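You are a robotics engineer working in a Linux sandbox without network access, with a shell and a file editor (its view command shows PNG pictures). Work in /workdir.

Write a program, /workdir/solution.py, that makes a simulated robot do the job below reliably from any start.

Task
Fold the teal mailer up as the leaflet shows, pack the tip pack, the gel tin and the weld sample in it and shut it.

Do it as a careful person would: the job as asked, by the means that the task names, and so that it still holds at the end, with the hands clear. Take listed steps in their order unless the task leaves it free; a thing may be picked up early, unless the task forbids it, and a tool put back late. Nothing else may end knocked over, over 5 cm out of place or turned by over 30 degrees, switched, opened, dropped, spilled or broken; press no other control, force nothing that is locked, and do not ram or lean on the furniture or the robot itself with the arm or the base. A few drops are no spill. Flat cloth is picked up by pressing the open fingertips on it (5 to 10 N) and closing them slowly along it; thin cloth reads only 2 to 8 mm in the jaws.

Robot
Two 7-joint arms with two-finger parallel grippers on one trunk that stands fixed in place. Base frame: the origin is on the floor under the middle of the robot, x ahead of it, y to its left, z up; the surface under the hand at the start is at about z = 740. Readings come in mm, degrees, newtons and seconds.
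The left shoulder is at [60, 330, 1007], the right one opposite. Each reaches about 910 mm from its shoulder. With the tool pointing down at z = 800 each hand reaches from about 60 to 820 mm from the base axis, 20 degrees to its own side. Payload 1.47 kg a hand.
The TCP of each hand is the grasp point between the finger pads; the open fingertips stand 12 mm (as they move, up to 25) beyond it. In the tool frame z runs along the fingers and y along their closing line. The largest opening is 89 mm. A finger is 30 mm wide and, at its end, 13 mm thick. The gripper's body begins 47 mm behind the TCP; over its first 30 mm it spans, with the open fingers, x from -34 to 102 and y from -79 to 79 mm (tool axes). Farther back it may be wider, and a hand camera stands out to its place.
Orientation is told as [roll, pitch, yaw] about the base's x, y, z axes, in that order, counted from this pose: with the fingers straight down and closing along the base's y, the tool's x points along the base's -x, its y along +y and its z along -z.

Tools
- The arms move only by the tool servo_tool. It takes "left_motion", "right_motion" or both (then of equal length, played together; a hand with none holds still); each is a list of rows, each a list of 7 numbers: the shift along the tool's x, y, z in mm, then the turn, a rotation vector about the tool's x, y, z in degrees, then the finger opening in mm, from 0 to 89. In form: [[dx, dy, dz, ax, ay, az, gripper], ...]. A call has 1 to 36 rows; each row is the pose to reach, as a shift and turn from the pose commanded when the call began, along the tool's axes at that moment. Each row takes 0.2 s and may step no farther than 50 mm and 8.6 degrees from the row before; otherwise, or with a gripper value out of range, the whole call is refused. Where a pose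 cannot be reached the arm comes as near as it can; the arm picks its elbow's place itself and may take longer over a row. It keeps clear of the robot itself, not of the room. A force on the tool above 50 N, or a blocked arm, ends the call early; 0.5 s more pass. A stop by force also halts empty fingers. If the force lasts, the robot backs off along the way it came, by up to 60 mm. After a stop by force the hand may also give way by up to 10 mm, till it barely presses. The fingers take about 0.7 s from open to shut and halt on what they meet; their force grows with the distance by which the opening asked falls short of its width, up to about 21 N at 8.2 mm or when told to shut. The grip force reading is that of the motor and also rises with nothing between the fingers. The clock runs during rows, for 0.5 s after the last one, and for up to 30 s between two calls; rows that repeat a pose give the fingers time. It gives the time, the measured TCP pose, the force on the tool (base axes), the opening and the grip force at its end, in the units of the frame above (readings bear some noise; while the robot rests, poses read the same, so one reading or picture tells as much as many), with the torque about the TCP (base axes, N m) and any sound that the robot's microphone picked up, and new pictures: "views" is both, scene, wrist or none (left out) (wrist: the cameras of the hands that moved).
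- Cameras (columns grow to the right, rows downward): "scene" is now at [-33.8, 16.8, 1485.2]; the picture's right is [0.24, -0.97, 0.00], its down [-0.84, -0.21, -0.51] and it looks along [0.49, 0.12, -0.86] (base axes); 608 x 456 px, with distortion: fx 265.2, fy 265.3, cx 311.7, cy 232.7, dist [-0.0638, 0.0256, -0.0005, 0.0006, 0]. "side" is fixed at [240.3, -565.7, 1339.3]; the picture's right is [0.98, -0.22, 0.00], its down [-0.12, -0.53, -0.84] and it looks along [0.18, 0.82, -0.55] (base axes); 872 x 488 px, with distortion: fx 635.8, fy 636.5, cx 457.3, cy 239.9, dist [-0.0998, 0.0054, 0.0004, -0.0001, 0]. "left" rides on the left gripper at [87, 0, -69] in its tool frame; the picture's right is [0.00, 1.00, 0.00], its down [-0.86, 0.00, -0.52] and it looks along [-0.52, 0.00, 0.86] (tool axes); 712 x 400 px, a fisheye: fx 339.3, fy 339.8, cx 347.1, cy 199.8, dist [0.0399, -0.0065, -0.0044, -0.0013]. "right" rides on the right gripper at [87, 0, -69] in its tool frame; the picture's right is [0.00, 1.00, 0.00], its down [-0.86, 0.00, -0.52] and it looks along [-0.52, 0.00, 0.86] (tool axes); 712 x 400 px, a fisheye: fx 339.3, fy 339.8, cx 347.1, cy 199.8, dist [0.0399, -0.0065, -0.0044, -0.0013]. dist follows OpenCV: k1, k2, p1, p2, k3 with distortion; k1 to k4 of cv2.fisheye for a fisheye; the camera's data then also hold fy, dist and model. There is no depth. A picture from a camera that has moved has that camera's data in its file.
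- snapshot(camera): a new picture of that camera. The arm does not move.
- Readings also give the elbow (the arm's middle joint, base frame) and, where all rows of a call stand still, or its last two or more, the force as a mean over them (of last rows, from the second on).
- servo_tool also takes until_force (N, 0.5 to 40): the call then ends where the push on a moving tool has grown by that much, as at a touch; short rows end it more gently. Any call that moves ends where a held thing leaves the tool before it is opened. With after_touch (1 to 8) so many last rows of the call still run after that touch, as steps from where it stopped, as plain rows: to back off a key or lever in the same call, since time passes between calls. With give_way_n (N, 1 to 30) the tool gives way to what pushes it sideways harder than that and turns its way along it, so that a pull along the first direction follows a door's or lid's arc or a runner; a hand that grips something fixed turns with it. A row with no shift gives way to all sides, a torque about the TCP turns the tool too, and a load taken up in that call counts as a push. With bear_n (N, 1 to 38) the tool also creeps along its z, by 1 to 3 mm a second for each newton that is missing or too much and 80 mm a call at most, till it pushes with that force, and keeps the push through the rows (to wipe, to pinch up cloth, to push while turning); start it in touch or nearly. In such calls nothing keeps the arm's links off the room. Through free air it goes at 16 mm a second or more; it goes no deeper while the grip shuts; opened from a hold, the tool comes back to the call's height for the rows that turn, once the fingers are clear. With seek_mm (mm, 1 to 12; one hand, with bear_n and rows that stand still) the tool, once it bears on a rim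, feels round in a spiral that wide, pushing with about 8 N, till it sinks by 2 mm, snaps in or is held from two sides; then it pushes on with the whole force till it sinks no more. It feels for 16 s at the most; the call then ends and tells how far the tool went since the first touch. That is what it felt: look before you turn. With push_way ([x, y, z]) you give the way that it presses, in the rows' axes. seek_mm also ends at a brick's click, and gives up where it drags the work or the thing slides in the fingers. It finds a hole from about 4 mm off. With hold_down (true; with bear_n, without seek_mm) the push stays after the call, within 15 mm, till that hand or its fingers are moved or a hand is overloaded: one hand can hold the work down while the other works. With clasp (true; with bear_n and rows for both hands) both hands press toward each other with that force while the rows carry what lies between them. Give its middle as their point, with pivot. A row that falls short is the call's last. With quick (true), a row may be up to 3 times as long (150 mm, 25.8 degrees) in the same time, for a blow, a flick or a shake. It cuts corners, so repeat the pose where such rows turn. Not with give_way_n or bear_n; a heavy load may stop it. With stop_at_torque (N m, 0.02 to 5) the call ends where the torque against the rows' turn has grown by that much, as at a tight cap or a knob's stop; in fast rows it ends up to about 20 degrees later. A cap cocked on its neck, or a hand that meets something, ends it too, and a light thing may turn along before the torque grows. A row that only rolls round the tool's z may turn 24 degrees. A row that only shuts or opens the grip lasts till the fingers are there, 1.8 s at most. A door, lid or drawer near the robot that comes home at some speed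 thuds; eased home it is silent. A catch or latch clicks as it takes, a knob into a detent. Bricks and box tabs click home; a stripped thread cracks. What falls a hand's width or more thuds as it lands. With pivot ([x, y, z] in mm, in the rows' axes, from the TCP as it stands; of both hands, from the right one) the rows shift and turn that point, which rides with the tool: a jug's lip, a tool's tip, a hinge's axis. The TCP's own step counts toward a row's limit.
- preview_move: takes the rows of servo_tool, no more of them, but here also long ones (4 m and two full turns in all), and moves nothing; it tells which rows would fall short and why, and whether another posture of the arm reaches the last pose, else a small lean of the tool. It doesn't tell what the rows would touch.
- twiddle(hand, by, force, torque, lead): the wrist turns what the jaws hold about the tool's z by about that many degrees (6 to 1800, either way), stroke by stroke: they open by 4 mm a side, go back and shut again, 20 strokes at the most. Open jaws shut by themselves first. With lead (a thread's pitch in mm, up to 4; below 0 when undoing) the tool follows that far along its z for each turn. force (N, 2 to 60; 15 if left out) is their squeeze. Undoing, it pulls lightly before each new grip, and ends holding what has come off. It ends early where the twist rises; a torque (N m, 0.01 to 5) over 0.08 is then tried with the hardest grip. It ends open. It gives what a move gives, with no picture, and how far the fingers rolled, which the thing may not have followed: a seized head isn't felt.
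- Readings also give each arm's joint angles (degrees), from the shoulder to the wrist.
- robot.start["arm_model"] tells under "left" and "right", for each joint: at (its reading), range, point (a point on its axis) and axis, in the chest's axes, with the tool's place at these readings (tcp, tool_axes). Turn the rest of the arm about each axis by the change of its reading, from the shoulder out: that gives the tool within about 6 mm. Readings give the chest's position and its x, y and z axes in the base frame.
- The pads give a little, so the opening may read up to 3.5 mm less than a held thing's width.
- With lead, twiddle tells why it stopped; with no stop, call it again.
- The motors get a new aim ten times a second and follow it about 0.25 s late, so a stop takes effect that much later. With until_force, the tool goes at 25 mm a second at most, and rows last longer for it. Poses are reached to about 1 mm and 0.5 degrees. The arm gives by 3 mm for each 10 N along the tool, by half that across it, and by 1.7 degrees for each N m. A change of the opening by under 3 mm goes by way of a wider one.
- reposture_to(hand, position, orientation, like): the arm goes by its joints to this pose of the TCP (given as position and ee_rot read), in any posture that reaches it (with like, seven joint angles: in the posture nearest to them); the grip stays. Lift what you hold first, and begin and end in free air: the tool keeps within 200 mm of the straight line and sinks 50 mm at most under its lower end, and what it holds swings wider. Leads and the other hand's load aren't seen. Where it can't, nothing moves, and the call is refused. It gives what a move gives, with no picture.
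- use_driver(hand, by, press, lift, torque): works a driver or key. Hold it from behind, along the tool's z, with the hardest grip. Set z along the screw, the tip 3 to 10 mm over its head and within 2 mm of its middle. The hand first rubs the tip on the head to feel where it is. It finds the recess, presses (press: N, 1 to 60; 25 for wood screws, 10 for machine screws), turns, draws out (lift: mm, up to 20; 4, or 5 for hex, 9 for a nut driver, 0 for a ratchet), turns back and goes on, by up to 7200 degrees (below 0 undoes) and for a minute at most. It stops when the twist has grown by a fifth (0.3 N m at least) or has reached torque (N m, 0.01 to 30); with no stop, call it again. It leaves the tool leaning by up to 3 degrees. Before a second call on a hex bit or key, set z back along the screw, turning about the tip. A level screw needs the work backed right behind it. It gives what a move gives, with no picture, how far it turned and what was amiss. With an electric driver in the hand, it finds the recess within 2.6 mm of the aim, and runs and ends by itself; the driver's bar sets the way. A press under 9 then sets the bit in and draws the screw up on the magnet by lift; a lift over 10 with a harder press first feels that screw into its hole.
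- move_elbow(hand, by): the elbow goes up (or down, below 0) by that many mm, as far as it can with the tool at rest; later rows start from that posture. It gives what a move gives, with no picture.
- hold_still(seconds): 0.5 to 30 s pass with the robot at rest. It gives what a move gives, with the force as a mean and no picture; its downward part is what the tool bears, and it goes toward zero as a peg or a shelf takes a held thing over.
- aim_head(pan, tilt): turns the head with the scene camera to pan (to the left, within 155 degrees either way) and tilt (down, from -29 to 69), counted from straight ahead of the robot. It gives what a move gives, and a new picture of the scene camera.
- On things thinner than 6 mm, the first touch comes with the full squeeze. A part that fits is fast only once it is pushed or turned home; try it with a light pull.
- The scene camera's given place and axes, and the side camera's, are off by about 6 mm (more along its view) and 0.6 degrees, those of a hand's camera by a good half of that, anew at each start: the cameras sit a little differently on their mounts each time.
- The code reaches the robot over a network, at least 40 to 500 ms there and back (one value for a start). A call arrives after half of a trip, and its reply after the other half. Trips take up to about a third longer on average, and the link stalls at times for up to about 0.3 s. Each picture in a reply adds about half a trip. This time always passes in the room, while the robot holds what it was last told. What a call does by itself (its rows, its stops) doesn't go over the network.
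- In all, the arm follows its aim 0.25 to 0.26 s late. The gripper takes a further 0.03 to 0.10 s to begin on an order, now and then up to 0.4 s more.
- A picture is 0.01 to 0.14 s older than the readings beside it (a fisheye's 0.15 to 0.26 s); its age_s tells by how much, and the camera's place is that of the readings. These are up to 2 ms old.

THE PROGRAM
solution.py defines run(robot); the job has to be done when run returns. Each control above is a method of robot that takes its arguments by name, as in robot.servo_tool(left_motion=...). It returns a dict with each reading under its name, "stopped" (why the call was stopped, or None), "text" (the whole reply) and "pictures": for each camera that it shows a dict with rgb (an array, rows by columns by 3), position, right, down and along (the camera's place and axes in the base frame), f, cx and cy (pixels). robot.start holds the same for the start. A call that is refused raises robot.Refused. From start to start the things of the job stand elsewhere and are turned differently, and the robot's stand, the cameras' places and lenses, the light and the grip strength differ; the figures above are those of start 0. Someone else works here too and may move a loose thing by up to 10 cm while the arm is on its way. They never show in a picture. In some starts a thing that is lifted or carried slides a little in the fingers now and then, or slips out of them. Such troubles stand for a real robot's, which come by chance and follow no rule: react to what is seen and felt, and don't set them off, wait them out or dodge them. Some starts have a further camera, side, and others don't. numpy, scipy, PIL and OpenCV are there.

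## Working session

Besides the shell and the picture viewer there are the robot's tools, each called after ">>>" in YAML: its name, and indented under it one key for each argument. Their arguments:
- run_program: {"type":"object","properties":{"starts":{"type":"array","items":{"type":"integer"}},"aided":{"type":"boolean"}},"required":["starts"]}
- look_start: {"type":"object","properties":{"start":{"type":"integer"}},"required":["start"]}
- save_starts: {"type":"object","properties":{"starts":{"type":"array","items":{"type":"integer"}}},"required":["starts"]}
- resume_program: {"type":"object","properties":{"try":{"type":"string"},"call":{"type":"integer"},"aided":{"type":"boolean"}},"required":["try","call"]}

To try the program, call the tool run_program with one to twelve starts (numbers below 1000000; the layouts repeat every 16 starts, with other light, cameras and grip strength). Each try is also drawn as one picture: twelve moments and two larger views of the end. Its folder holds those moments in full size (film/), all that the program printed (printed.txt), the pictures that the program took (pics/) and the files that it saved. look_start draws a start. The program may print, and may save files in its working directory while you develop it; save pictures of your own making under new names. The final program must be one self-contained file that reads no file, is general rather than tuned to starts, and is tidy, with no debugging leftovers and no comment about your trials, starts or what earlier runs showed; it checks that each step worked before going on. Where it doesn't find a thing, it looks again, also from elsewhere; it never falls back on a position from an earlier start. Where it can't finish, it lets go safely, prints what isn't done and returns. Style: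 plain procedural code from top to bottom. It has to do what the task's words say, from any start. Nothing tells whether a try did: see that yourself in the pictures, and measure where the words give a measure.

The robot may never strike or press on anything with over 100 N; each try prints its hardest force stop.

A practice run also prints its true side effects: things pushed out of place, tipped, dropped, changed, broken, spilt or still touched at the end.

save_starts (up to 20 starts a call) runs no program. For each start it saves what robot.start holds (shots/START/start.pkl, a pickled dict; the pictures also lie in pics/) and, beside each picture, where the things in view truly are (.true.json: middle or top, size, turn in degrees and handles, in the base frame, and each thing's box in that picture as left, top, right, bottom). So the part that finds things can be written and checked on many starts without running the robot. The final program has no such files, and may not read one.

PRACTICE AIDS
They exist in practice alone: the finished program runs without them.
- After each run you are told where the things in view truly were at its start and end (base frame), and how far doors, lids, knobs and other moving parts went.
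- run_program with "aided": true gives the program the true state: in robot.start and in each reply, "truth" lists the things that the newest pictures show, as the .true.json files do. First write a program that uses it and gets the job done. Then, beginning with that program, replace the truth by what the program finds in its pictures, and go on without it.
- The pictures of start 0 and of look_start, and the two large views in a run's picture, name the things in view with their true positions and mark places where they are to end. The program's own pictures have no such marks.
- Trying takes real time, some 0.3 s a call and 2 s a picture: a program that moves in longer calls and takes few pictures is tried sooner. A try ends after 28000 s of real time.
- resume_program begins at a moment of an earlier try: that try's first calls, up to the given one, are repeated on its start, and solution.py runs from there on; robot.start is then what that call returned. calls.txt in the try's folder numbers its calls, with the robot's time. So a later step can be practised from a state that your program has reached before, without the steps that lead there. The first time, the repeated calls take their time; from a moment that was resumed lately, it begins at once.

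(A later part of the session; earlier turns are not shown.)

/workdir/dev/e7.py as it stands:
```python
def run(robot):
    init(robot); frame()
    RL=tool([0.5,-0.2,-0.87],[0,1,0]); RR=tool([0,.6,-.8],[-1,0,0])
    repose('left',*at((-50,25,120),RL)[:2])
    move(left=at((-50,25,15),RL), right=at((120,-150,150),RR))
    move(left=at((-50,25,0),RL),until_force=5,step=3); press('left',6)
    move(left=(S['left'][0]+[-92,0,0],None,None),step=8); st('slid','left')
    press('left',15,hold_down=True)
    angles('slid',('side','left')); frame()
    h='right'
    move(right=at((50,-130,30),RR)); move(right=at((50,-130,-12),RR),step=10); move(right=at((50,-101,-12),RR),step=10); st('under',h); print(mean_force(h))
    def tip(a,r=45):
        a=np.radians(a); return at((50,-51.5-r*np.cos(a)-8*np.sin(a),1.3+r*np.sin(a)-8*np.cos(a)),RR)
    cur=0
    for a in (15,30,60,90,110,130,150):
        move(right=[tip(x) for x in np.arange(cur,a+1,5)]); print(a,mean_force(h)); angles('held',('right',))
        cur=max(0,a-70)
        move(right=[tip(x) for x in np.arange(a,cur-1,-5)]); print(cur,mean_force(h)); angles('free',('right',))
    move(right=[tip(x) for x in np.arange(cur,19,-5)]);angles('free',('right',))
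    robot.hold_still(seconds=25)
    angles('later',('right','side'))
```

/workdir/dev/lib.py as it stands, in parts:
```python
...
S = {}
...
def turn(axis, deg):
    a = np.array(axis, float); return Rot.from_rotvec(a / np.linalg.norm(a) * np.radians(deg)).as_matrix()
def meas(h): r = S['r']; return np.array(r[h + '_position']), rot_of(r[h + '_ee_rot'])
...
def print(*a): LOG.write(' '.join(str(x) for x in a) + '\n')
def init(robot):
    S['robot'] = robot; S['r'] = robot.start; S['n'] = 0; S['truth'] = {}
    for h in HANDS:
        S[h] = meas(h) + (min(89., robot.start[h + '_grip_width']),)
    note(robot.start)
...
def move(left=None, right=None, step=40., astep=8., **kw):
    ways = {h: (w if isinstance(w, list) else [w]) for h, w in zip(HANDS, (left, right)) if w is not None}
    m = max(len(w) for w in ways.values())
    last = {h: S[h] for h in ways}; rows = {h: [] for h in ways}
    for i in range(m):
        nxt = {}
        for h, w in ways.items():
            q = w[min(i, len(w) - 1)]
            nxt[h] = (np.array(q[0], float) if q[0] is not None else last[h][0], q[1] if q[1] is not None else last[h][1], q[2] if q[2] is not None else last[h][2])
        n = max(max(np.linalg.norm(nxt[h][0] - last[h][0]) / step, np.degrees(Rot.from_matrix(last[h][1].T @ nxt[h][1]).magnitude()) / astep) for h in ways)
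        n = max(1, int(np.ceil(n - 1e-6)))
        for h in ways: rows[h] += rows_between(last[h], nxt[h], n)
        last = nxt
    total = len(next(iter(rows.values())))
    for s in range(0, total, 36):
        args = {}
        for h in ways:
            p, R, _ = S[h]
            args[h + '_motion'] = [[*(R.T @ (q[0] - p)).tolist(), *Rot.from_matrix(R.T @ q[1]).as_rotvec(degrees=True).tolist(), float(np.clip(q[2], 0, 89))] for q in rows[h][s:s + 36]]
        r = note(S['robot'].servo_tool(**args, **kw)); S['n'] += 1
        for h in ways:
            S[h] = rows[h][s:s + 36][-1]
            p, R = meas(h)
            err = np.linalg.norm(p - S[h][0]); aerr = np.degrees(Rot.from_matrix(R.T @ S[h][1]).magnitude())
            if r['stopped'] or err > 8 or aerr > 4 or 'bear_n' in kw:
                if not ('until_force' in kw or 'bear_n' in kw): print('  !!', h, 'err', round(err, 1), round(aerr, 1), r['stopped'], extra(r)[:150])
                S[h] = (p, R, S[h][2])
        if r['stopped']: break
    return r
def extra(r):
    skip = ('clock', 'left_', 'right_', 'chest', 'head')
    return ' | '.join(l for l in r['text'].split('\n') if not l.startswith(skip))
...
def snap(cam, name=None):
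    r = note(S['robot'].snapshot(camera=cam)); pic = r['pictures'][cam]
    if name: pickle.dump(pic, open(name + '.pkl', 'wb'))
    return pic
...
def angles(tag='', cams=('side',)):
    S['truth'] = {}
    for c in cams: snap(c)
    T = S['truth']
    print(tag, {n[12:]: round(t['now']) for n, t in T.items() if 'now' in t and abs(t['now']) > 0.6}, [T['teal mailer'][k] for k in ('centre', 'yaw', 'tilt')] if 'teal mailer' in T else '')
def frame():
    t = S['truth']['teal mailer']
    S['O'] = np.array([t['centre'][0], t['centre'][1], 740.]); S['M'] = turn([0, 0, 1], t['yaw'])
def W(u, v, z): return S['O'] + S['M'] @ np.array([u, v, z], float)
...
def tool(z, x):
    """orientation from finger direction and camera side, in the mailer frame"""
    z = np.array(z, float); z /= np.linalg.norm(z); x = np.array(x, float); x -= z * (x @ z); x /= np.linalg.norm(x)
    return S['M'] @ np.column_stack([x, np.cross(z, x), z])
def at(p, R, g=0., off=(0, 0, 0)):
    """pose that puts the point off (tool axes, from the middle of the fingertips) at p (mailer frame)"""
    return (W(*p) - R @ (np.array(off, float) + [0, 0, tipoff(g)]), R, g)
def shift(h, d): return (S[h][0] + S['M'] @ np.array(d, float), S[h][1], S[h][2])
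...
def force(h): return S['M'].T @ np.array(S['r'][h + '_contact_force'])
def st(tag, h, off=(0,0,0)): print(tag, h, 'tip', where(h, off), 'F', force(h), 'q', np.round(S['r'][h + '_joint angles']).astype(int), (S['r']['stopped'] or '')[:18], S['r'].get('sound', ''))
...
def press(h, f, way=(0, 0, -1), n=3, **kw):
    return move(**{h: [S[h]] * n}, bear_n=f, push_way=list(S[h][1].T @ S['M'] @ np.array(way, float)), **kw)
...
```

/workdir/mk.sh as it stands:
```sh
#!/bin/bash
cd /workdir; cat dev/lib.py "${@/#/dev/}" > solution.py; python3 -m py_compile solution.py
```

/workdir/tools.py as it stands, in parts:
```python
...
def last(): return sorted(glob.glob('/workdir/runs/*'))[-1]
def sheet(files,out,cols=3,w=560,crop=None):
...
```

>>> run_program:
  starts: [0]
  aided: true

```text
start 0: the program ran to its end; ended at 136 s after 59 calls; force stops 4, the hardest at 71 N; side effects: sample box is still touched; sample box front is still touched; picture: runs/008_start0/film.png
truly, at the start (base frame, mm): teal mailer middle [403.0, 233.0, 741.0], turned -86.0 degrees; tip pack middle [325.0, -50.0, 748.0], turned 165.0 degrees; teal mailer inside top [407.0, 234.0, 743.0], turned -86.0 degrees; gel tin middle [529.0, 3.0, 749.0], turned -124.0 degrees; weld sample middle [588.0, -79.0, 749.0], turned 147.0 degrees; teal mailer right inner wall middle [416.0, 48.0, 741.0], turned to -0.0 degrees (shut 90.0, open 0.0); teal mailer right wall top middle [414.0, 79.0, 741.0], turned to -0.0 degrees (shut 90.0, open 0.0); teal mailer right outer wall middle [412.0, 111.0, 741.0], turned to -0.0 degrees (shut 90.0, open 0.0); teal mailer right back ear middle [490.0, 127.0, 741.0], turned to 0.0 degrees (shut 90.0, open 0.0); teal mailer back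 wall middle [483.0, 239.0, 741.0], turned to -0.0 degrees (shut 90.0, open 0.0); teal mailer left back ear middle [474.0, 351.0, 741.0], turned to 0.0 degrees (shut 90.0, open 0.0); teal mailer left outer wall middle [394.0, 356.0, 741.0], turned to -0.0 degrees (shut 90.0, open 0.0); teal mailer right front ear middle [332.0, 116.0, 741.0], turned to -0.0 degrees (shut 90.0, open 0.0); teal mailer lid middle [562.0, 245.0, 741.0], turned to -0.0 degrees (shut 90.0, open 0.0); teal mailer left wall top middle [392.0, 388.0, 741.0], turned to -0.0 degrees (shut 90.0, open 0.0); teal mailer front wall middle [323.0, 228.0, 741.0], turned to 0.0 degrees (shut 90.0, open 0.0)
truly, at the end (base frame, mm): teal mailer middle [351.0, 229.0, 741.0], turned -80.0 degrees; tip pack middle [325.0, -50.0, 748.0], turned 165.0 degrees; teal mailer inside top [355.0, 230.0, 743.0], turned -80.0 degrees; gel tin middle [529.0, 3.0, 749.0], turned -124.0 degrees; weld sample middle [588.0, -79.0, 749.0], turned 147.0 degrees; teal mailer left outer wall middle [329.0, 350.0, 741.0], turned to 0.0 degrees (shut 90.0, open 0.0); teal mailer front wall middle [272.0, 215.0, 741.0], turned to -0.0 degrees (shut 90.0, open 0.0); teal mailer right front ear middle [293.0, 104.0, 742.0], turned to 0.3 degrees (shut 90.0, open 0.0); teal mailer left wall top middle [323.0, 382.0, 742.0], turned to -0.0 degrees (shut 90.0, open 0.0); teal mailer left back ear middle [408.0, 354.0, 742.0], turned to 0.1 degrees (shut 90.0, open 0.0); teal mailer left front ear middle [253.0, 325.0, 742.0], turned to 0.0 degrees (shut 90.0, open 0.0); teal mailer back wall middle [430.0, 244.0, 741.0], turned to 0.0 degrees (shut 90.0, open 0.0); teal mailer left inner wall middle [317.0, 412.0, 742.0], turned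 to -0.0 degrees (shut 90.0, open 0.0); teal mailer right outer wall middle [373.0, 109.0, 742.0], turned to 0.0 degrees (shut 90.0, open 0.0); teal mailer right wall top middle [379.0, 77.0, 742.0], turned to -0.0 degrees (shut 90.0, open 0.0); teal mailer left lid wing middle [489.0, 359.0, 742.0], turned to 0.0 degrees (shut 90.0, open 0.0)
truly, parts that move: teal mailer right inner wall turns from 90 (shut) to 0 (open) degrees: -0 at the start, -0 to -0 on the way, -0 at the end; teal mailer right wall top turns from 90 (shut) to 0 (open) degrees: -0 at the start, -0 to -0 on the way, -0 at the end; teal mailer right outer wall turns from 90 (shut) to 0 (open) degrees: -0 at the start, -0 to -0 on the way, 0 at the end; teal mailer right back ear turns from 90 (shut) to 0 (open) degrees: 0 at the start, 0 to 0.3 on the way, 0.3 at the end; teal mailer back wall turns from 90 (shut) to 0 (open) degrees: -0 at the start, -0 to -0 on the way, 0 at the end; teal mailer left back ear turns from 90 (shut) to 0 (open) degrees: 0 at the start, 0 to 0.1 on the way, 0.1 at the end; teal mailer left outer wall turns from 90 (shut) to 0 (open) degrees: -0 at the start, -0 to -0 on the way, 0 at the end; teal mailer right front ear turns from 90 (shut) to 0 (open) degrees: -0 at the start, -0 to 0.3 on the way, 0.3 at the end
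```

```bash
cd /workdir && ./lg; python3 -c "
from tools import *
sheet(sorted(glob.glob(last()+'/pics/*right.png'))[1::3]+sorted(glob.glob(last()+'/pics/*side.png'))[-1:],'tmp/a.png',4,400)"
```

```text
== /workdir/runs/008_start0
slid left tip [-56.3 -64.5   7.6] F [0.1 2.7 8.8] q [ -4   2  -6 155  40  47 -44]  
slid {} [[350.0, 228.0, 741.0], -79.0, 0]
  !! right err 35.4 0.2 None right hand out of reach, approached as far as the arm can: row 4 (row 4: the arm would meet the other arm; short by 36.0 mm and 0.0 degrees) | right j
  !! right err 32.2 1.9 None right joints allow a turn about the tool's z of: [130.0, -60.0]
under right tip [  47.6 -133.7  -11.6] F [  9.9 -40.    9.9] q [ 43  39  44 119 -81  61  47]  
[9.24, -40.51, 10.8]
  !! right err 39.4 2.3 stopped in row 2 (right hand): the force on the tool passed its limit at 71 N (the readings are from after the stop); the commanded pose is now the measured one right joints allow a turn about the tool's z of: [130.0, -220.0] | stops so
15 [1.01, -2.64, 0.8]
held {} [[350.0, 228.0, 741.0], -79.0, 0]
  !! right err 34.1 2.7 None right joints allow a turn about the tool's z of: [130.0, -220.0] | stops so far: 1, the hardest at 71 N
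0 [7.71, -43.16, 6.5]
free {} [[350.0, 228.0, 741.0], -79.0, 0]
  !! right err 39.9 2.1 stopped in row 2 (right hand): the force on the tool passed its limit at 69 N (the readings are from after the stop); the commanded pose is now the measured one right joints allow a turn about the tool's z of: [130.0, -140.0] | stops so
30 [0.27, -2.8, -1.1]
held {} [[350.0, 228.0, 741.0], -79.0, 0]
  !! right err 12.7 0.4 None right joints allow a turn about the tool's z of: [130.0, -220.0] | stops so far: 2, the hardest at 71 N
0 [11.69, -3.8, 24.5]
free {} [[350.0, 228.0, 742.0], -79.0, 0]
  !! right err 36.4 0.6 stopped in row 3 (right hand): the force on the tool passed its limit at 53 N (the readings are from after the stop); the commanded pose is now the measured one right joints allow a turn about the tool's z of: [130.0, -220.0] | stops so
60 [2.98, -3.02, 6.9]
held {} [[350.0, 228.0, 741.0], -80.0, 0]
  !! right err 12.1 0.6 None right joints allow a turn about the tool's z of: [130.0, -220.0] | stops so far: 3, the hardest at 71 N
0 [13.1, -6.52, 31.8]
free {} [[350.0, 228.0, 742.0], -80.0, 0]
  !! right err 55.5 1.2 stopped in row 2 (right hand): the force on the tool passed its limit at 58 N (the readings are from after the stop); the commanded pose is now the measured one right joints allow a turn about the tool's z of: [130.0, -220.0] | stops so
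90 [2.45, -3.12, 6.7]
held {} [[350.0, 229.0, 741.0], -79.0, 0]
20 [0.86, -0.27, 2.0]
free {} [[350.0, 229.0, 741.0], -79.0, 0]
110 [0.31, 0.04, -0.6]
held {} [[350.0, 229.0, 741.0], -79.0, 0]
40 [0.77, -0.25, 0.4]
free {} [[351.0, 229.0, 741.0], -80.0, 0]
130 [-0.14, 0.33, 0.8]
held {} [[351.0, 229.0, 741.0], -80.0, 0]
60 [-0.08, -0.39, -0.3]
free {} [[351.0, 229.0, 741.0], -80.0, 0]
150 [-0.1, 0.53, -0.3]
held {} [[351.0, 229.0, 741.0], -80.0, 0]
80 [-0.57, 0.21, 0.5]
free {} [[351.0, 229.0, 741.0], -80.0, 0]
free {} [[351.0, 229.0, 741.0], -80.0, 0]
later {} [[351.0, 229.0, 741.0], -80.0, 0]
```

```bash
cd /workdir && python3 - <<'E'
s=open('dev/lib.py').read()
s=s.replace("""                if not ('until_force' in kw or 'bear_n' in kw): print('  !!', h, 'err', round(err, 1), round(aerr, 1), r['stopped'], extra(r)[:150])
""","""                if 'out of reach' in r['text'] or 'passed its limit' in r['text'] or not ('until_force' in kw or 'bear_n' in kw):
                    print('  !!', h, 'err', round(err, 1), round(aerr, 1), r['stopped'], extra(r)[:200])
                    if S.get('strict', True) and 'held thing' not in r['text']: raise Abort()
""")
s=s.replace("def init(robot):\n","""class Abort(Exception): pass
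def run(robot):
    init(robot)
    try: main(robot)
    except Abort:
        print('ABORT'); st('', 'left'); st('', 'right'); angles('abort', ('side', 'scene'))
def init(robot):
""")
s+='''
def drag(h, goal, yaw, x=(0, -1, 0), uv=(0, 20), f=10):
    R = tool([0, 0, -1], x)
    move(**{h: at((*uv, 60), R, 80)}); move(**{h: at((*uv, 10), R, 80)})
    move(**{h: at((*uv, -5), R, 80)}, until_force=5, step=3); press(h, f)
    z = S[h][0][2]; O0, y0 = S['O'], np.degrees(np.arctan2(S['M'][1, 0], S['M'][0, 0]))
    rel = S['M'].T @ (S[h][0] - S['O'])
    S['O'] = np.array([*goal, 740.]); S['M'] = turn([0, 0, 1], yaw)
    move(**{h: (S['O'] + S['M'] @ rel, tool([0, 0, -1], x), 80)}, step=8, astep=3, bear_n=f); st('dragged', h)
    move(**{h: shift(h, (0, 0, 60))})
'''
open('dev/lib.py','w').write(s)
s=open('dev/e7.py').read()
i=s.index("    press('left',15")
s='''def main(robot):
    frame()
    drag('left',(312,130),-90)
    angles('slid',('side','left')); frame()
    RL=tool([0.5,-0.2,-0.87],[0,1,0]); RR=tool([0,.6,-.8],[-1,0,0])
    move(left=at((-50,25,150),tool([0,0,-1],[1,0,0])))
    move(left=at((-50,25,120),RL))
    move(left=at((-50,25,15),RL), right=at((120,-130,150),RR))
    move(left=at((-50,25,0),RL),until_force=5,step=3)
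'''+s[i:].replace("    angles('slid',('side','left')); frame()\n","")
open('dev/e7.py','w').write(s)
E
./mk.sh e7.py
```

```text
(no output)
```

>>> run_program:
  starts: [4]
  aided: true

```text
start 4: the program ran to its end; ended at 24 s after 17 calls; force stops 1, the hardest at 52 N; side effects: sample box is still touched; picture: runs/009_start4/film.png
truly, at the start (base frame, mm): teal mailer middle [413.0, 117.0, 741.0], turned -61.0 degrees; tip pack middle [434.0, -178.0, 748.0], turned 100.0 degrees; teal mailer inside top [416.0, 119.0, 743.0], turned -61.0 degrees; gel tin middle [403.0, -300.0, 749.0], turned -118.0 degrees; weld sample middle [608.0, -246.0, 749.0], turned -131.0 degrees; teal mailer back wall middle [483.0, 157.0, 741.0], turned to -0.0 degrees (shut 90.0, open 0.0); teal mailer right outer wall middle [473.0, 10.0, 741.0], turned to -0.0 degrees (shut 90.0, open 0.0); teal mailer right back ear middle [537.0, 58.0, 741.0], turned to 0.0 degrees (shut 90.0, open 0.0); teal mailer front wall middle [343.0, 78.0, 741.0], turned to 0.0 degrees (shut 90.0, open 0.0); teal mailer right wall top middle [489.0, -18.0, 741.0], turned to -0.0 degrees (shut 90.0, open 0.0); teal mailer right front ear middle [399.0, -20.0, 741.0], turned to -0.0 degrees (shut 90.0, open 0.0); teal mailer lid middle [552.0, 196.0, 741.0], turned to -0.0 degrees (shut 90.0, open 0.0); teal mailer right inner wall middle [504.0, -45.0, 741.0], turned to -0.0 degrees (shut 90.0, open 0.0); teal mailer right lid wing middle [603.0, 106.0, 741.0], turned to 0.0 degrees (shut 90.0, open 0.0); teal mailer left back ear middle [426.0, 254.0, 741.0], turned to 0.0 degrees (shut 90.0, open 0.0); teal mailer left outer wall middle [353.0, 224.0, 741.0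], turned to -0.0 degrees (shut 90.0, open 0.0)
truly, at the end (base frame, mm): teal mailer middle [404.0, 116.0, 741.0], turned -62.0 degrees; tip pack middle [434.0, -178.0, 748.0], turned 100.0 degrees; teal mailer inside top [407.0, 118.0, 743.0], turned -62.0 degrees; gel tin middle [403.0, -300.0, 749.0], turned -118.0 degrees; weld sample middle [608.0, -246.0, 749.0], turned -131.0 degrees; teal mailer left outer wall middle [347.0, 225.0, 742.0], turned to 0.0 degrees (shut 90.0, open 0.0); teal mailer left back ear middle [422.0, 252.0, 742.0], turned to 0.1 degrees (shut 90.0, open 0.0); teal mailer back wall middle [475.0, 154.0, 742.0], turned to 0.0 degrees (shut 90.0, open 0.0); teal mailer front wall middle [333.0, 79.0, 742.0], turned to 0.1 degrees (shut 90.0, open 0.0); teal mailer right front ear middle [386.0, -20.0, 742.0], turned to 0.0 degrees (shut 90.0, open 0.0); teal mailer left wall top middle [332.0, 254.0, 742.0], turned to -0.0 degrees (shut 90.0, open 0.0); teal mailer left front ear middle [282.0, 179.0, 742.0], turned to 0.1 degrees (shut 90.0, open 0.0); teal mailer left inner wall middle [318.0, 282.0, 742.0], turned to -0.0 degrees (shut 90.0, open 0.0); teal mailer left lid wing middle [498.0, 281.0, 742.0], turned to 0.0 degrees (shut 90.0, open 0.0); teal mailer lid middle [545.0, 190.0, 742.0], turned to -0.0 degrees (shut 90.0, open 0.0); teal mailer right outer wall middle [461.0, 8.0, 742.0], turned to 0.1 degrees (shut 90.0, open 0.0)
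truly, parts that move: teal mailer back wall turns from 90 (shut) to 0 (open) degrees: -0 at the start, -0 to -0 on the way, 0 at the end; teal mailer right outer wall turns from 90 (shut) to 0 (open) degrees: -0 at the start, -0 to 0.2 on the way, 0.1 at the end; teal mailer right back ear turns from 90 (shut) to 0 (open) degrees: 0 at the start, 0 to 0 on the way, 0 at the end; teal mailer front wall turns from 90 (shut) to 0 (open) degrees: 0 at the start, 0 to 0.1 on the way, 0.1 at the end; teal mailer right wall top turns from 90 (shut) to 0 (open) degrees: -0 at the start, -0 to -0 on the way, -0 at the end; teal mailer right front ear turns from 90 (shut) to 0 (open) degrees: -0 at the start, -0 to -0 on the way, 0 at the end; teal mailer lid turns from 90 (shut) to 0 (open) degrees: -0 at the start, -0 to -0 on the way, -0 at the end; teal mailer right inner wall turns from 90 (shut) to 0 (open) degrees: -0 at the start, -0 to -0 on the way, -0 at the end
```

```bash
cd /workdir && ./lg; python3 -c "
from tools import *
sheet(sorted(glob.glob(last()+'/pics/*right.png'))[1::3]+sorted(glob.glob(last()+'/pics/*side.png'))[-1:],'tmp/a.png',4,400)"
```

```text
== /workdir/runs/009_start4
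dragged left tip [  3.4 109.9   3.7] F [ 0.7 -0.   1.9] q [  24   13    4  141   -2   25 -124] stopped in row 4 ( 
slid {} [[403.0, 116.0, 742.0], -62.0, 0]
  !! right err 17.2 0.6 stopped in row 5 (right hand): the force on the tool passed its limit at 52 N (the readings are from after the stop); the commanded pose is now the measured one right joints allow a turn about the tool's z of: [110.0, -310.0] | stops so
ABORT
 left tip [-50.6  24.3   8.2] F [-1.2 -0.4  4.1] q [ 14   6  -1 152  72  31 -28] stopped in row 5 ( 
 right tip [  50.5 -132.2    5.2] F [ 0.7 -1.5  4.8] q [ -94  -11  151  147 -127   16   65] stopped in row 5 ( 
abort {} [[404.0, 116.0, 741.0], -62.0, 0]
```

```bash
cd /workdir && python3 - <<'E'
s=open('dev/lib.py').read()
s=s.replace("        if r['stopped']: break\n","        if r['stopped']:\n            if 'as much as was asked' not in r['stopped']: print('  stop:', r['stopped'][:120])\n            break\n")
s=s.replace("at((*uv, 60), R, 80)}); move(**{h: at((*uv, 10), R, 80)})","at((*uv, 60), R, 0)}); move(**{h: at((*uv, 10), R, 0)})").replace("at((*uv, -5), R, 80)","at((*uv, -5), R, 0)").replace("x), 80)}, step=8","x), 0)}, step=8")
open('dev/lib.py','w').write(s)
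s=open('dev/e7.py').read()
s=s.replace("angles('slid',('side','left')); frame()","angles('slid',('side','left')); frame()\n    if abs(S['O'][0]-312)>6: raise Abort()")
open('dev/e7.py','w').write(s)
E
./mk.sh e7.py; tail -12 runs/009_start4/calls.txt
```

```text
6 8.6 s servo_tool
7 8.7 s snapshot
8 8.8 s snapshot
9 11.8 s servo_tool
10 15.1 s servo_tool
11 17.7 s servo_tool
12 19.1 s servo_tool
13 20.3 s servo_tool
14 21.7 s servo_tool
15 23.6 s servo_tool
16 23.6 s snapshot
17 23.8 s snapshot
```

>>> run_program:
  starts: [4]
  aided: true

```text
start 4: the program ran to its end; ended at 10 s after 10 calls; force stops 0; side effects: none; picture: runs/010_start4/film.png
truly, at the start (base frame, mm): teal mailer middle [413.0, 117.0, 741.0], turned -61.0 degrees; tip pack middle [434.0, -178.0, 748.0], turned 100.0 degrees; teal mailer inside top [416.0, 119.0, 743.0], turned -61.0 degrees; gel tin middle [403.0, -300.0, 749.0], turned -118.0 degrees; weld sample middle [608.0, -246.0, 749.0], turned -131.0 degrees; teal mailer back wall middle [483.0, 157.0, 741.0], turned to -0.0 degrees (shut 90.0, open 0.0); teal mailer right outer wall middle [473.0, 10.0, 741.0], turned to -0.0 degrees (shut 90.0, open 0.0); teal mailer right back ear middle [537.0, 58.0, 741.0], turned to 0.0 degrees (shut 90.0, open 0.0); teal mailer front wall middle [343.0, 78.0, 741.0], turned to 0.0 degrees (shut 90.0, open 0.0); teal mailer right wall top middle [489.0, -18.0, 741.0], turned to -0.0 degrees (shut 90.0, open 0.0); teal mailer right front ear middle [399.0, -20.0, 741.0], turned to -0.0 degrees (shut 90.0, open 0.0); teal mailer lid middle [552.0, 196.0, 741.0], turned to -0.0 degrees (shut 90.0, open 0.0); teal mailer right inner wall middle [504.0, -45.0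, 741.0], turned to -0.0 degrees (shut 90.0, open 0.0); teal mailer right lid wing middle [603.0, 106.0, 741.0], turned to 0.0 degrees (shut 90.0, open 0.0); teal mailer left back ear middle [426.0, 254.0, 741.0], turned to 0.0 degrees (shut 90.0, open 0.0); teal mailer left outer wall middle [353.0, 224.0, 741.0], turned to -0.0 degrees (shut 90.0, open 0.0)
truly, at the end (base frame, mm): teal mailer middle [358.0, 116.0, 742.0], turned -64.0 degrees; tip pack middle [434.0, -178.0, 748.0], turned 100.0 degrees; teal mailer inside top [362.0, 118.0, 743.0], turned -64.0 degrees; gel tin middle [403.0, -300.0, 749.0], turned -118.0 degrees; weld sample middle [608.0, -246.0, 749.0], turned -131.0 degrees; teal mailer front wall middle [286.0, 82.0, 742.0], turned to 0.1 degrees (shut 90.0, open 0.0); teal mailer left outer wall middle [305.0, 227.0, 742.0], turned to 0.1 degrees (shut 90.0, open 0.0); teal mailer back wall middle [431.0, 151.0, 742.0], turned to -0.0 degrees (shut 90.0, open 0.0); teal mailer left front ear middle [238.0, 184.0, 742.0], turned to 0.0 degrees (shut 90.0, open 0.0); teal mailer left back ear middle [381.0, 252.0, 742.0], turned to 0.1 degrees (shut 90.0, open 0.0); teal mailer left wall top middle [291.0, 256.0, 742.0], turned to 0.0 degrees (shut 90.0, open 0.0); teal mailer right outer wall middle [411.0, 6.0, 742.0], turned to -0.0 degrees (shut 90.0, open 0.0); teal mailer right front ear middle [335.0, -19.0, 742.0], turned to 0.0 degrees (shut 90.0, open 0.0); teal mailer left inner wall middle [278.0, 284.0, 742.0], turned to 0.0 degrees (shut 90.0, open 0.0); teal mailer right back ear middle [478.0, 49.0, 742.0], turned to 0.0 degrees (shut 90.0, open 0.0); teal mailer lid middle [502.0, 185.0, 742.0], turned to -0.0 degrees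 (shut 90.0, open 0.0)
truly, parts that move: teal mailer back wall turns from 90 (shut) to 0 (open) degrees: -0 at the start, -0 to -0 on the way, -0 at the end; teal mailer right outer wall turns from 90 (shut) to 0 (open) degrees: -0 at the start, -0 to -0 on the way, -0 at the end; teal mailer right back ear turns from 90 (shut) to 0 (open) degrees: 0 at the start, 0 to 0 on the way, 0 at the end; teal mailer front wall turns from 90 (shut) to 0 (open) degrees: 0 at the start, 0 to 0.1 on the way, 0.1 at the end; teal mailer right wall top turns from 90 (shut) to 0 (open) degrees: -0 at the start, -0 to -0 on the way, -0 at the end; teal mailer right front ear turns from 90 (shut) to 0 (open) degrees: -0 at the start, -0 to -0 on the way, 0 at the end; teal mailer lid turns from 90 (shut) to 0 (open) degrees: -0 at the start, -0 to -0 on the way, -0 at the end; teal mailer right inner wall turns from 90 (shut) to 0 (open) degrees: -0 at the start, -0 to -0 on the way, -0 at the end
```

```bash
cd /workdir && ./lg; python3 -c "
from tools import *
sheet(sorted(glob.glob(last()+'/pics/*right.png'))[1::3]+sorted(glob.glob(last()+'/pics/*side.png'))[-1:],'tmp/a.png',4,400)"
```

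```text
== /workdir/runs/010_start4
dragged left tip [ 1.6 23.6  2.7] F [-1.3  3.6  9.1] q [  25    1   11  156   -1   23 -143]  
slid {} [[358.0, 116.0, 742.0], -64.0, 0]
ABORT
 left tip [-24.6 -17.7  56.7] F [ 0.7 -0.8 -0.1] q [  26  -10   11  155    3   35 -146]  
 right tip [471.7  33.7 229. ] F [-0.8  0.2  0.4] q [ -58   39   83   97  -40   80 -150]  
abort {} [[358.0, 116.0, 742.0], -64.0, 0]
```

```bash
cd /workdir && cat > dev/e8.py <<'E'
def main(robot):
    frame(); h='left'; sgn=1
    for g,z,f,step in ((89,[0,0,-1],10,4),(89,[0,0,-1],4,4),(89,[0,0,-1],25,4),(0,[0,0,-1],10,2),(0,[0,0,-1],25,4),(0,[0,.3,-1],10,4),(0,[0,-.3,-1],10,4),(89,[0,.3,-1],10,4),(0,[.4,0,-1],10,4),(50,[0,0,-1],10,4)):
        R=tool(z,[0,-1,0]); O=S['O'].copy()
        move(left=at((0,40,30),R,g)); move(left=at((0,40,14),R,g))
        move(left=at((0,40,-5),R,g),until_force=3,step=3); press(h,f,n=5)
        p=meas(h)[0]
        move(left=shift(h,(40*sgn,0,0)),step=step,bear_n=f); F=force(h); q=meas(h)[0]; gw=S['r']['left_grip_width']
        move(left=shift(h,(0,0,20)))
        S['truth']={}; snap('left'); frame()
        print(g,z,f,step,'hand',np.linalg.norm(q-p).round(1),'blank',np.linalg.norm(S['O']-O).round(1),F,gw)
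        sgn=-sgn
E
./mk.sh e8.py
```

```text
(no output)
```

>>> run_program:
  starts: [4]
  aided: true

```text
start 4: the program ran to its end; ended at 25 s after 21 calls; force stops 1, the hardest at 50 N; side effects: sample box is still touched; sample box back is still touched; picture: runs/011_start4/film.png
truly, at the start (base frame, mm): teal mailer middle [413.0, 117.0, 741.0], turned -61.0 degrees; tip pack middle [434.0, -178.0, 748.0], turned 100.0 degrees; teal mailer inside top [416.0, 119.0, 743.0], turned -61.0 degrees; gel tin middle [403.0, -300.0, 749.0], turned -118.0 degrees; weld sample middle [608.0, -246.0, 749.0], turned -131.0 degrees; teal mailer back wall middle [483.0, 157.0, 741.0], turned to -0.0 degrees (shut 90.0, open 0.0); teal mailer right outer wall middle [473.0, 10.0, 741.0], turned to -0.0 degrees (shut 90.0, open 0.0); teal mailer right back ear middle [537.0, 58.0, 741.0], turned to 0.0 degrees (shut 90.0, open 0.0); teal mailer front wall middle [343.0, 78.0, 741.0], turned to 0.0 degrees (shut 90.0, open 0.0); teal mailer right wall top middle [489.0, -18.0, 741.0], turned to -0.0 degrees (shut 90.0, open 0.0); teal mailer right front ear middle [399.0, -20.0, 741.0], turned to -0.0 degrees (shut 90.0, open 0.0); teal mailer lid middle [552.0, 196.0, 741.0], turned to -0.0 degrees (shut 90.0, open 0.0); teal mailer right inner wall middle [504.0, -45.0, 741.0], turned to -0.0 degrees (shut 90.0, open 0.0); teal mailer right lid wing middle [603.0, 106.0, 741.0], turned to 0.0 degrees (shut 90.0, open 0.0); teal mailer left back ear middle [426.0, 254.0, 741.0], turned to 0.0 degrees (shut 90.0, open 0.0); teal mailer left outer wall middle [353.0, 224.0, 741.0], turned to -0.0 degrees (shut 90.0, open 0.0)
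truly, at the end (base frame, mm): teal mailer middle [430.0, 97.0, 741.0], turned -60.0 degrees; tip pack middle [434.0, -178.0, 748.0], turned 100.0 degrees; teal mailer inside top [434.0, 99.0, 743.0], turned -60.0 degrees; gel tin middle [403.0, -300.0, 749.0], turned -118.0 degrees; weld sample middle [608.0, -246.0, 749.0], turned -131.0 degrees; teal mailer back wall middle [500.0, 137.0, 742.0], turned to 0.0 degrees (shut 90.0, open 0.0); teal mailer right back ear middle [555.0, 39.0, 742.0], turned to 0.4 degrees (shut 90.0, open 0.0); teal mailer lid middle [569.0, 176.0, 742.0], turned to 0.0 degrees (shut 90.0, open 0.0); teal mailer front wall middle [361.0, 57.0, 742.0], turned to 0.3 degrees (shut 90.0, open 0.0); teal mailer right outer wall middle [491.0, -9.0, 742.0], turned to 0.2 degrees (shut 90.0, open 0.0); teal mailer left back ear middle [443.0, 234.0, 742.0], turned to 0.1 degrees (shut 90.0, open 0.0); teal mailer left outer wall middle [370.0, 204.0, 742.0], turned to 0.6 degrees (shut 90.0, open 0.0); teal mailer right wall top middle [507.0, -37.0, 742.0], turned to -0.0 degrees (shut 90.0, open 0.0); teal mailer right lid wing middle [620.0, 87.0, 742.0], turned to 0.3 degrees (shut 90.0, open 0.0); teal mailer right front ear middle [417.0, -40.0, 742.0], turned to 0.2 degrees (shut 90.0, open 0.0); teal mailer left lid wing middle [518.0, 266.0, 742.0], turned to 0.0 degrees (shut 90.0, open 0.0)
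truly, parts that move: teal mailer back wall turns from 90 (shut) to 0 (open) degrees: -0 at the start, -0 to -0 on the way, 0 at the end; teal mailer right outer wall turns from 90 (shut) to 0 (open) degrees: -0 at the start, -0 to 0.2 on the way, 0.2 at the end; teal mailer right back ear turns from 90 (shut) to 0 (open) degrees: 0 at the start, 0 to 0.4 on the way, 0.4 at the end; teal mailer front wall turns from 90 (shut) to 0 (open) degrees: 0 at the start, 0 to 0.3 on the way, 0.3 at the end; teal mailer right wall top turns from 90 (shut) to 0 (open) degrees: -0 at the start, -0 to -0 on the way, -0 at the end; teal mailer right front ear turns from 90 (shut) to 0 (open) degrees: -0 at the start, -0 to 0.2 on the way, 0.2 at the end; teal mailer lid turns from 90 (shut) to 0 (open) degrees: -0 at the start, -0 to -0 on the way, 0 at the end; teal mailer right inner wall turns from 90 (shut) to 0 (open) degrees: -0 at the start, -0 to -0 on the way, -0 at the end
```

```bash
cd /workdir && ./lg
```

```text
== /workdir/runs/011_start4
89 [0, 0, -1] 10 4 hand 38.7 blank 23.3 [-3.8  0.1  9.2] 89.6
89 [0, 0, -1] 4 4 hand 40.2 blank 12.1 [1.7 0.1 3.7] 89.7
  !! left err 18.7 0.8 stopped in row 8 (left hand): the force on the tool passed its limit at 50 N (the readings are from after the stop); the commanded pose is now the measured one left joints allow a turn about the tool's z of: [90.0, -340.0] | stops so far
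ABORT
 left tip [22.7 43.6  2.9] F [-0.5 -0.4  2.2] q [  25   21    4  129   -4   31 -119] stopped in row 8 ( 
 right tip [435.8 -41.5 228.9] F [ 0.3 -0.2  0.2] q [ -58   39   83   97  -40   80 -150] stopped in row 8 ( 
abort {} [[430.0, 97.0, 741.0], -60.0, 0]
```

```bash
cd /workdir && python3 - <<'E'
s=open('dev/lib.py').read()
i=s.index('def drag(')
s=s[:i]+'''def yaw_now(): return np.degrees(np.arctan2(S['M'][1, 0], S['M'][0, 0]))
def drag(h, goal, yaw, x=(0, -1, 0), uv=(0, 25), f=12, tol=3):
    for it in range(8):
        d = np.array([*goal, 740.]) - S['O']; da = (yaw - yaw_now() + 180) % 360 - 180
        print('drag err', d, round(da, 1))
        if np.linalg.norm(d) < tol and abs(da) < 1.5: break
        R = tool([0, 0, -1], x)
        move(**{h: at((*uv, 10), R, 89)})
        move(**{h: at((*uv, -5), R, 89)}, until_force=4, step=3); press(h, f)
        c = W(*uv, 0); c1 = np.array([*goal, 740.]) + turn([0, 0, 1], yaw) @ [*uv, 0]
        d = (c1 - c) * 1.4; d *= min(1, 70 / np.linalg.norm(d))
        move(**{h: (S[h][0] + d, turn([0, 0, 1], np.clip(da * 1.4, -30, 30)) @ R, 89)}, step=6, astep=3, bear_n=f); st('dragged', h)
        move(**{h: shift(h, (0, 0, 30))})
        snap(h); frame()
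    move(**{h: shift(h, (0, 0, 60))})
'''
open('dev/lib.py','w').write(s)
s=open('dev/e7.py').read()
s=s.replace("    drag('left'","    move(left=at((0,25,80),tool([0,0,-1],[0,-1,0]),89))\n    drag('left'")
open('dev/e7.py','w').write(s)
E
./mk.sh e7.py
```

```text
(no output)
```

>>> run_program:
  starts: [4]
  aided: true

```text
start 4: the program ran to its end; ended at 69 s after 61 calls; force stops 0; side effects: sample box is still touched; picture: runs/012_start4/film.png
truly, at the start (base frame, mm): teal mailer middle [413.0, 117.0, 741.0], turned -61.0 degrees; tip pack middle [434.0, -178.0, 748.0], turned 100.0 degrees; teal mailer inside top [416.0, 119.0, 743.0], turned -61.0 degrees; gel tin middle [403.0, -300.0, 749.0], turned -118.0 degrees; weld sample middle [608.0, -246.0, 749.0], turned -131.0 degrees; teal mailer back wall middle [483.0, 157.0, 741.0], turned to -0.0 degrees (shut 90.0, open 0.0); teal mailer right outer wall middle [473.0, 10.0, 741.0], turned to -0.0 degrees (shut 90.0, open 0.0); teal mailer right back ear middle [537.0, 58.0, 741.0], turned to 0.0 degrees (shut 90.0, open 0.0); teal mailer front wall middle [343.0, 78.0, 741.0], turned to 0.0 degrees (shut 90.0, open 0.0); teal mailer right wall top middle [489.0, -18.0, 741.0], turned to -0.0 degrees (shut 90.0, open 0.0); teal mailer right front ear middle [399.0, -20.0, 741.0], turned to -0.0 degrees (shut 90.0, open 0.0); teal mailer lid middle [552.0, 196.0, 741.0], turned to -0.0 degrees (shut 90.0, open 0.0); teal mailer right inner wall middle [504.0, -45.0, 741.0], turned to -0.0 degrees (shut 90.0, open 0.0); teal mailer right lid wing middle [603.0, 106.0, 741.0], turned to 0.0 degrees (shut 90.0, open 0.0); teal mailer left back ear middle [426.0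, 254.0, 741.0], turned to 0.0 degrees (shut 90.0, open 0.0); teal mailer left outer wall middle [353.0, 224.0, 741.0], turned to -0.0 degrees (shut 90.0, open 0.0)
truly, at the end (base frame, mm): teal mailer middle [311.0, 127.0, 741.0], turned -86.0 degrees; tip pack middle [434.0, -178.0, 748.0], turned 100.0 degrees; teal mailer inside top [315.0, 127.0, 743.0], turned -86.0 degrees; gel tin middle [403.0, -300.0, 749.0], turned -118.0 degrees; weld sample middle [608.0, -246.0, 749.0], turned -131.0 degrees; teal mailer left outer wall middle [302.0, 249.0, 742.0], turned to 0.1 degrees (shut 90.0, open 0.0); teal mailer left back ear middle [382.0, 245.0, 742.0], turned to 0.5 degrees (shut 90.0, open 0.0); teal mailer front wall middle [231.0, 121.0, 742.0], turned to 0.4 degrees (shut 90.0, open 0.0); teal mailer back wall middle [392.0, 133.0, 741.0], turned to 0.0 degrees (shut 90.0, open 0.0); teal mailer right front ear middle [241.0, 9.0, 742.0], turned to 0.3 degrees (shut 90.0, open 0.0); teal mailer left wall top middle [300.0, 281.0, 742.0], turned to -0.1 degrees (shut 90.0, open 0.0); teal mailer left front ear middle [224.0, 233.0, 742.0], turned to 0.4 degrees (shut 90.0, open 0.0); teal mailer left inner wall middle [297.0, 313.0, 742.0], turned to -0.0 degrees (shut 90.0, open 0.0); teal mailer left lid wing middle [463.0, 242.0, 742.0], turned to 0.3 degrees (shut 90.0, open 0.0); teal mailer lid middle [470.0, 139.0, 742.0], turned to -0.0 degrees (shut 90.0, open 0.0); teal mailer right outer wall middle [320.0, 5.0, 742.0], turned to 0.2 degrees (shut 90.0, open 0.0)
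truly, parts that move: teal mailer back wall turns from 90 (shut) to 0 (open) degrees: -0 at the start, -0 to -0 on the way, 0 at the end; teal mailer right outer wall turns from 90 (shut) to 0 (open) degrees: -0 at the start, -0 to 0.4 on the way, 0.2 at the end; teal mailer right back ear turns from 90 (shut) to 0 (open) degrees: 0 at the start, 0 to 0.5 on the way, 0.5 at the end; teal mailer front wall turns from 90 (shut) to 0 (open) degrees: 0 at the start, 0 to 0.4 on the way, 0.4 at the end; teal mailer right wall top turns from 90 (shut) to 0 (open) degrees: -0 at the start, -0 to -0 on the way, -0 at the end; teal mailer right front ear turns from 90 (shut) to 0 (open) degrees: -0 at the start, -0 to 0.3 on the way, 0.3 at the end; teal mailer lid turns from 90 (shut) to 0 (open) degrees: -0 at the start, -0.1 to -0 on the way, -0 at the end; teal mailer right inner wall turns from 90 (shut) to 0 (open) degrees: -0 at the start, -0 to -0 on the way, -0 at the end
```

```bash
cd /workdir && ./lg;  python3 -c "
from tools import *
sheet(sorted(glob.glob(last()+'/pics/*right.png'))[1::3]+sorted(glob.glob(last()+'/pics/*side.png'))[-1:],'tmp/a.png',4,400)"
```

```text
== /workdir/runs/012_start4
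drag err [-101.   13.    0.] -29.0
dragged left tip [-30.4 -32.9   0.1] F [3.2 2.1 3.9] q [  22    8   10  150   -4   21 -144]  
  !! left err 14.5 0.5 stopped in row 1 (left hand): the held thing left the tool; the commanded pose is now the measured one left joints allow a turn about the tool's z of: [30.0, -320.0] | stopped in row 1 (left hand): the held thing left the tool; the comma
  stop: stopped in row 1 (left hand): the held thing left the tool; the commanded pose is now the measured one
drag err [-49.  14.   0.] -17.0
dragged left tip [-25.5 -33.1   0.3] F [ 0.4  3.  11.1] q [  21    3   15  158   -3   19 -148]  
  !! left err 15.0 0.5 stopped in row 1 (left hand): the held thing left the tool; the commanded pose is now the measured one left joints allow a turn about the tool's z of: [20.0, -320.0] | stopped in row 1 (left hand): the held thing left the tool; the comma
  stop: stopped in row 1 (left hand): the held thing left the tool; the commanded pose is now the measured one
drag err [2. 9. 0.] -7.0
dragged left tip [-3.9 31.5  2.4] F [ 2.9 -0.2  9.2] q [  18    5   17  155   -2   20 -146]  
drag err [2. 5. 0.] -6.0
dragged left tip [-3.8 28.4  2.8] F [ 0.9 -0.6 10.9] q [  16    4   18  156   -3   20 -144]  
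drag err [2. 5. 0.] -6.0
dragged left tip [-3.  29.1  2.5] F [ 1.4 -0.3 10.1] q [  15    4   20  156   -4   20 -144]  
drag err [2. 4. 0.] -5.0
dragged left tip [-2.6 26.5  2.5] F [ 1.7 -1.6 11. ] q [  14    4   21  156   -4   20 -142]  
drag err [1. 3. 0.] -5.0
dragged left tip [-0.9 27.5  2.7] F [ 0.4 -0.9 11.3] q [  12    5   22  155   -5   20 -142]  
drag err [1. 3. 0.] -4.0
dragged left tip [-1.8 25.3  2.9] F [ 1.5 -0.3  8.2] q [  11    4   24  156   -5   20 -142]  
slid {} [[311.0, 127.0, 742.0], -86.0, 0]
  !! right err 9.4 0.2 None right hand out of reach, approached as far as the arm can: row 5 (row 5: the arm would meet the robot's body; short by 8.0 mm and 0.0 degrees) | right joints allow a turn about the tool's z of: [10.0,
ABORT
 left tip [-52.3  24.4   6.7] F [-0.8 -4.2 14.4] q [-15   2  26 156  52  40 -35]  
 right tip [  48.7 -130.7   -2.7] F [-0.6  0.  -0.3] q [-62 -19 150 140 -57  33  47]  
abort {} [[311.0, 127.0, 741.0], -86.0, 0]
```

```bash
cd /workdir && sed -i 's/abs(da) < 1.5/abs(da) < 7/; s/tol=3/tol=6/' dev/lib.py && sed -i 's/(312,130)/(361,140)/; s/-312)>6/-361)>7/' dev/e7.py && ./mk.sh e7.py
```

```text
(no output)
```

>>> run_program:
  starts: [3]
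  aided: true

```text
start 3: the program ran to its end; ended at 82 s after 62 calls; force stops 0; side effects: sample box is still touched; sample box front is still touched; picture: runs/013_start3/film.png
truly, at the start (base frame, mm): teal mailer middle [418.0, 141.0, 741.0], turned -127.0 degrees; tip pack middle [567.0, -114.0, 748.0], turned -78.0 degrees; teal mailer inside top [422.0, 139.0, 743.0], turned -127.0 degrees; gel tin middle [341.0, -183.0, 749.0], turned 98.0 degrees; weld sample middle [468.0, -142.0, 749.0], turned -24.0 degrees; teal mailer back wall middle [483.0, 92.0, 741.0], turned to -0.0 degrees (shut 90.0, open 0.0); teal mailer front wall middle [355.0, 190.0, 741.0], turned to 0.0 degrees (shut 90.0, open 0.0); teal mailer left outer wall middle [493.0, 239.0, 741.0], turned to -0.0 degrees (shut 90.0, open 0.0); teal mailer left back ear middle [550.0, 183.0, 741.0], turned to 0.0 degrees (shut 90.0, open 0.0); teal mailer left front ear middle [424.0, 279.0, 741.0], turned to -0.0 degrees (shut 90.0, open 0.0); teal mailer left wall top middle [513.0, 264.0, 741.0], turned to -0.0 degrees (shut 90.0, open 0.0); teal mailer right outer wall middle [344.0, 44.0, 741.0], turned to -0.0 degrees (shut 90.0, open 0.0); teal mailer right back ear middle [413.0, 4.0, 741.0], turned to 0.0 degrees (shut 90.0, open 0.0); teal mailer lid middle [545.0, 45.0, 741.0], turned to -0.0 degrees (shut 90.0, open 0.0); teal mailer right front ear middle [287.0, 100.0, 741.0], turned to -0.0 degrees (shut 90.0, open 0.0); teal mailer left inner wall middle [532.0, 289.0, 741.0], turned to -0.0 degrees (shut 90.0, open 0.0)
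truly, at the end (base frame, mm): teal mailer middle [362.0, 145.0, 741.0], turned -106.0 degrees; tip pack middle [567.0, -114.0, 748.0], turned -78.0 degrees; teal mailer inside top [366.0, 144.0, 743.0], turned -106.0 degrees; gel tin middle [341.0, -183.0, 749.0], turned 98.0 degrees; weld sample middle [468.0, -142.0, 749.0], turned -24.0 degrees; teal mailer front wall middle [285.0, 167.0, 742.0], turned to -0.0 degrees (shut 90.0, open 0.0); teal mailer left outer wall middle [396.0, 262.0, 742.0], turned to 0.0 degrees (shut 90.0, open 0.0); teal mailer left back ear middle [469.0, 230.0, 742.0], turned to 0.1 degrees (shut 90.0, open 0.0); teal mailer right front ear middle [255.0, 59.0, 742.0], turned to 0.7 degrees (shut 90.0, open 0.0); teal mailer back wall middle [439.0, 122.0, 742.0], turned to 0.1 degrees (shut 90.0, open 0.0); teal mailer left wall top middle [405.0, 293.0, 742.0], turned to -0.0 degrees (shut 90.0, open 0.0); teal mailer left front ear middle [318.0, 275.0, 742.0], turned to 0.1 degrees (shut 90.0, open 0.0); teal mailer left inner wall middle [414.0, 324.0, 742.0], turned to -0.0 degrees (shut 90.0, open 0.0); teal mailer left lid wing middle [544.0, 199.0, 742.0], turned to 0.0 degrees (shut 90.0, open 0.0); teal mailer lid middle [515.0, 100.0, 742.0], turned to -0.1 degrees (shut 90.0, open 0.0); teal mailer right outer wall middle [328.0, 27.0, 742.0], turned to 0.2 degrees (shut 90.0, open 0.0)
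truly, parts that move: teal mailer back wall turns from 90 (shut) to 0 (open) degrees: -0 at the start, -0 to 0.1 on the way, 0.1 at the end; teal mailer front wall turns from 90 (shut) to 0 (open) degrees: 0 at the start, 0 to 0.3 on the way, -0 at the end; teal mailer left outer wall turns from 90 (shut) to 0 (open) degrees: -0 at the start, -0 to 0.2 on the way, 0 at the end; teal mailer left back ear turns from 90 (shut) to 0 (open) degrees: 0 at the start, 0 to 0.1 on the way, 0.1 at the end; teal mailer left front ear turns from 90 (shut) to 0 (open) degrees: -0 at the start, -0 to 0.1 on the way, 0.1 at the end; teal mailer left wall top turns from 90 (shut) to 0 (open) degrees: -0 at the start, -0 to -0 on the way, -0 at the end; teal mailer right outer wall turns from 90 (shut) to 0 (open) degrees: -0 at the start, -0 to 0.3 on the way, 0.2 at the end; teal mailer right back ear turns from 90 (shut) to 0 (open) degrees: 0 at the start, 0 to 0.5 on the way, 0.5 at the end
```

```bash
cd /workdir && ./lg | grep -v 'held thing';  python3 -c "
from tools import *
sheet(sorted(glob.glob(last()+'/pics/*right.png'))[1::3]+sorted(glob.glob(last()+'/pics/*side.png'))[-1:],'tmp/a.png',4,400)"
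```

```text
== /workdir/runs/013_start3
drag err [-57.  -1.   0.] 37.0
dragged left tip [ 24.6 -35.3  -0.4] F [-2.5  3.1 10.3] q [ 125  -56  -99  144  -75   58 -106]  
drag err [ -6. -13.   0.] 24.0
dragged left tip [ 6.  24.4  1. ] F [-1.7  1.6 12.3] q [ 127  -55 -101  142  -74   57  -94]  
drag err [ -1. -11.   0.] 22.0
dragged left tip [ 1.3 29.2  1.6] F [-1.2  0.5 10.6] q [ 128  -54 -101  141  -72   57  -93]  
drag err [  0. -11.   0.] 21.0
dragged left tip [ 1.  31.7  1.8] F [-2.9 -0.9 12.3] q [ 127  -54 -101  141  -72   56  -93]  
drag err [  3. -10.   0.] 20.0
dragged left tip [-2.1 34.5  2.1] F [-3.1  1.2 11. ] q [ 127  -53 -101  141  -72   56  -94]  
drag err [ 4. -9.  0.] 20.0
dragged left tip [-2.7 33.8  1.5] F [-2.4 -0.1 10.7] q [ 127  -53 -102  141  -72   55  -94]  
drag err [ 5. -8.  0.] 19.0
dragged left tip [-3.9 34.1  1.6] F [-0.6 -0.3 12. ] q [ 127  -52 -102  141  -72   55  -95]  
drag err [ 5. -8.  0.] 19.0
dragged left tip [-2.3 33.9  1.5] F [-1.3 -0.6 11.8] q [ 128  -52 -102  141  -71   55  -94]  
slid {'right front ear': 1} [[356.0, 148.0, 742.0], -109.0, 0]
  !! right err 8.5 0.5 None right joints allow a turn about the tool's z of: [130.0, -230.0]
ABORT
 left tip [-51.7  28.4   6.7] F [-1.7  1.6 14.7] q [ 120  -40 -114  136  -14   46   -5]  
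 right tip [  53.5 -106.9   -7. ] F [ 3.1 -7.1  0.3] q [ 66  34  19 113 -56  61  53]  
abort {'right front ear': 1} [[362.0, 145.0, 741.0], -106.0, 0]
```

```bash
cd /workdir && python3 -c "
from tools import *
sheet(sorted(glob.glob(last()+'/pics/*side.png'))[-1:]+sorted(glob.glob(last()+'/pics/*scene.png'))[-1:],'tmp/a.png',2,800)"; tail -8 runs/013_start3/calls.txt; cat runs/013_start3/printed.txt
```

```text
55 75.1 s servo_tool
56 76.6 s servo_tool
57 77.7 s servo_tool
58 79.1 s servo_tool
59 80.7 s servo_tool
60 81.8 s servo_tool
61 81.9 s snapshot
62 82.0 s snapshot
```

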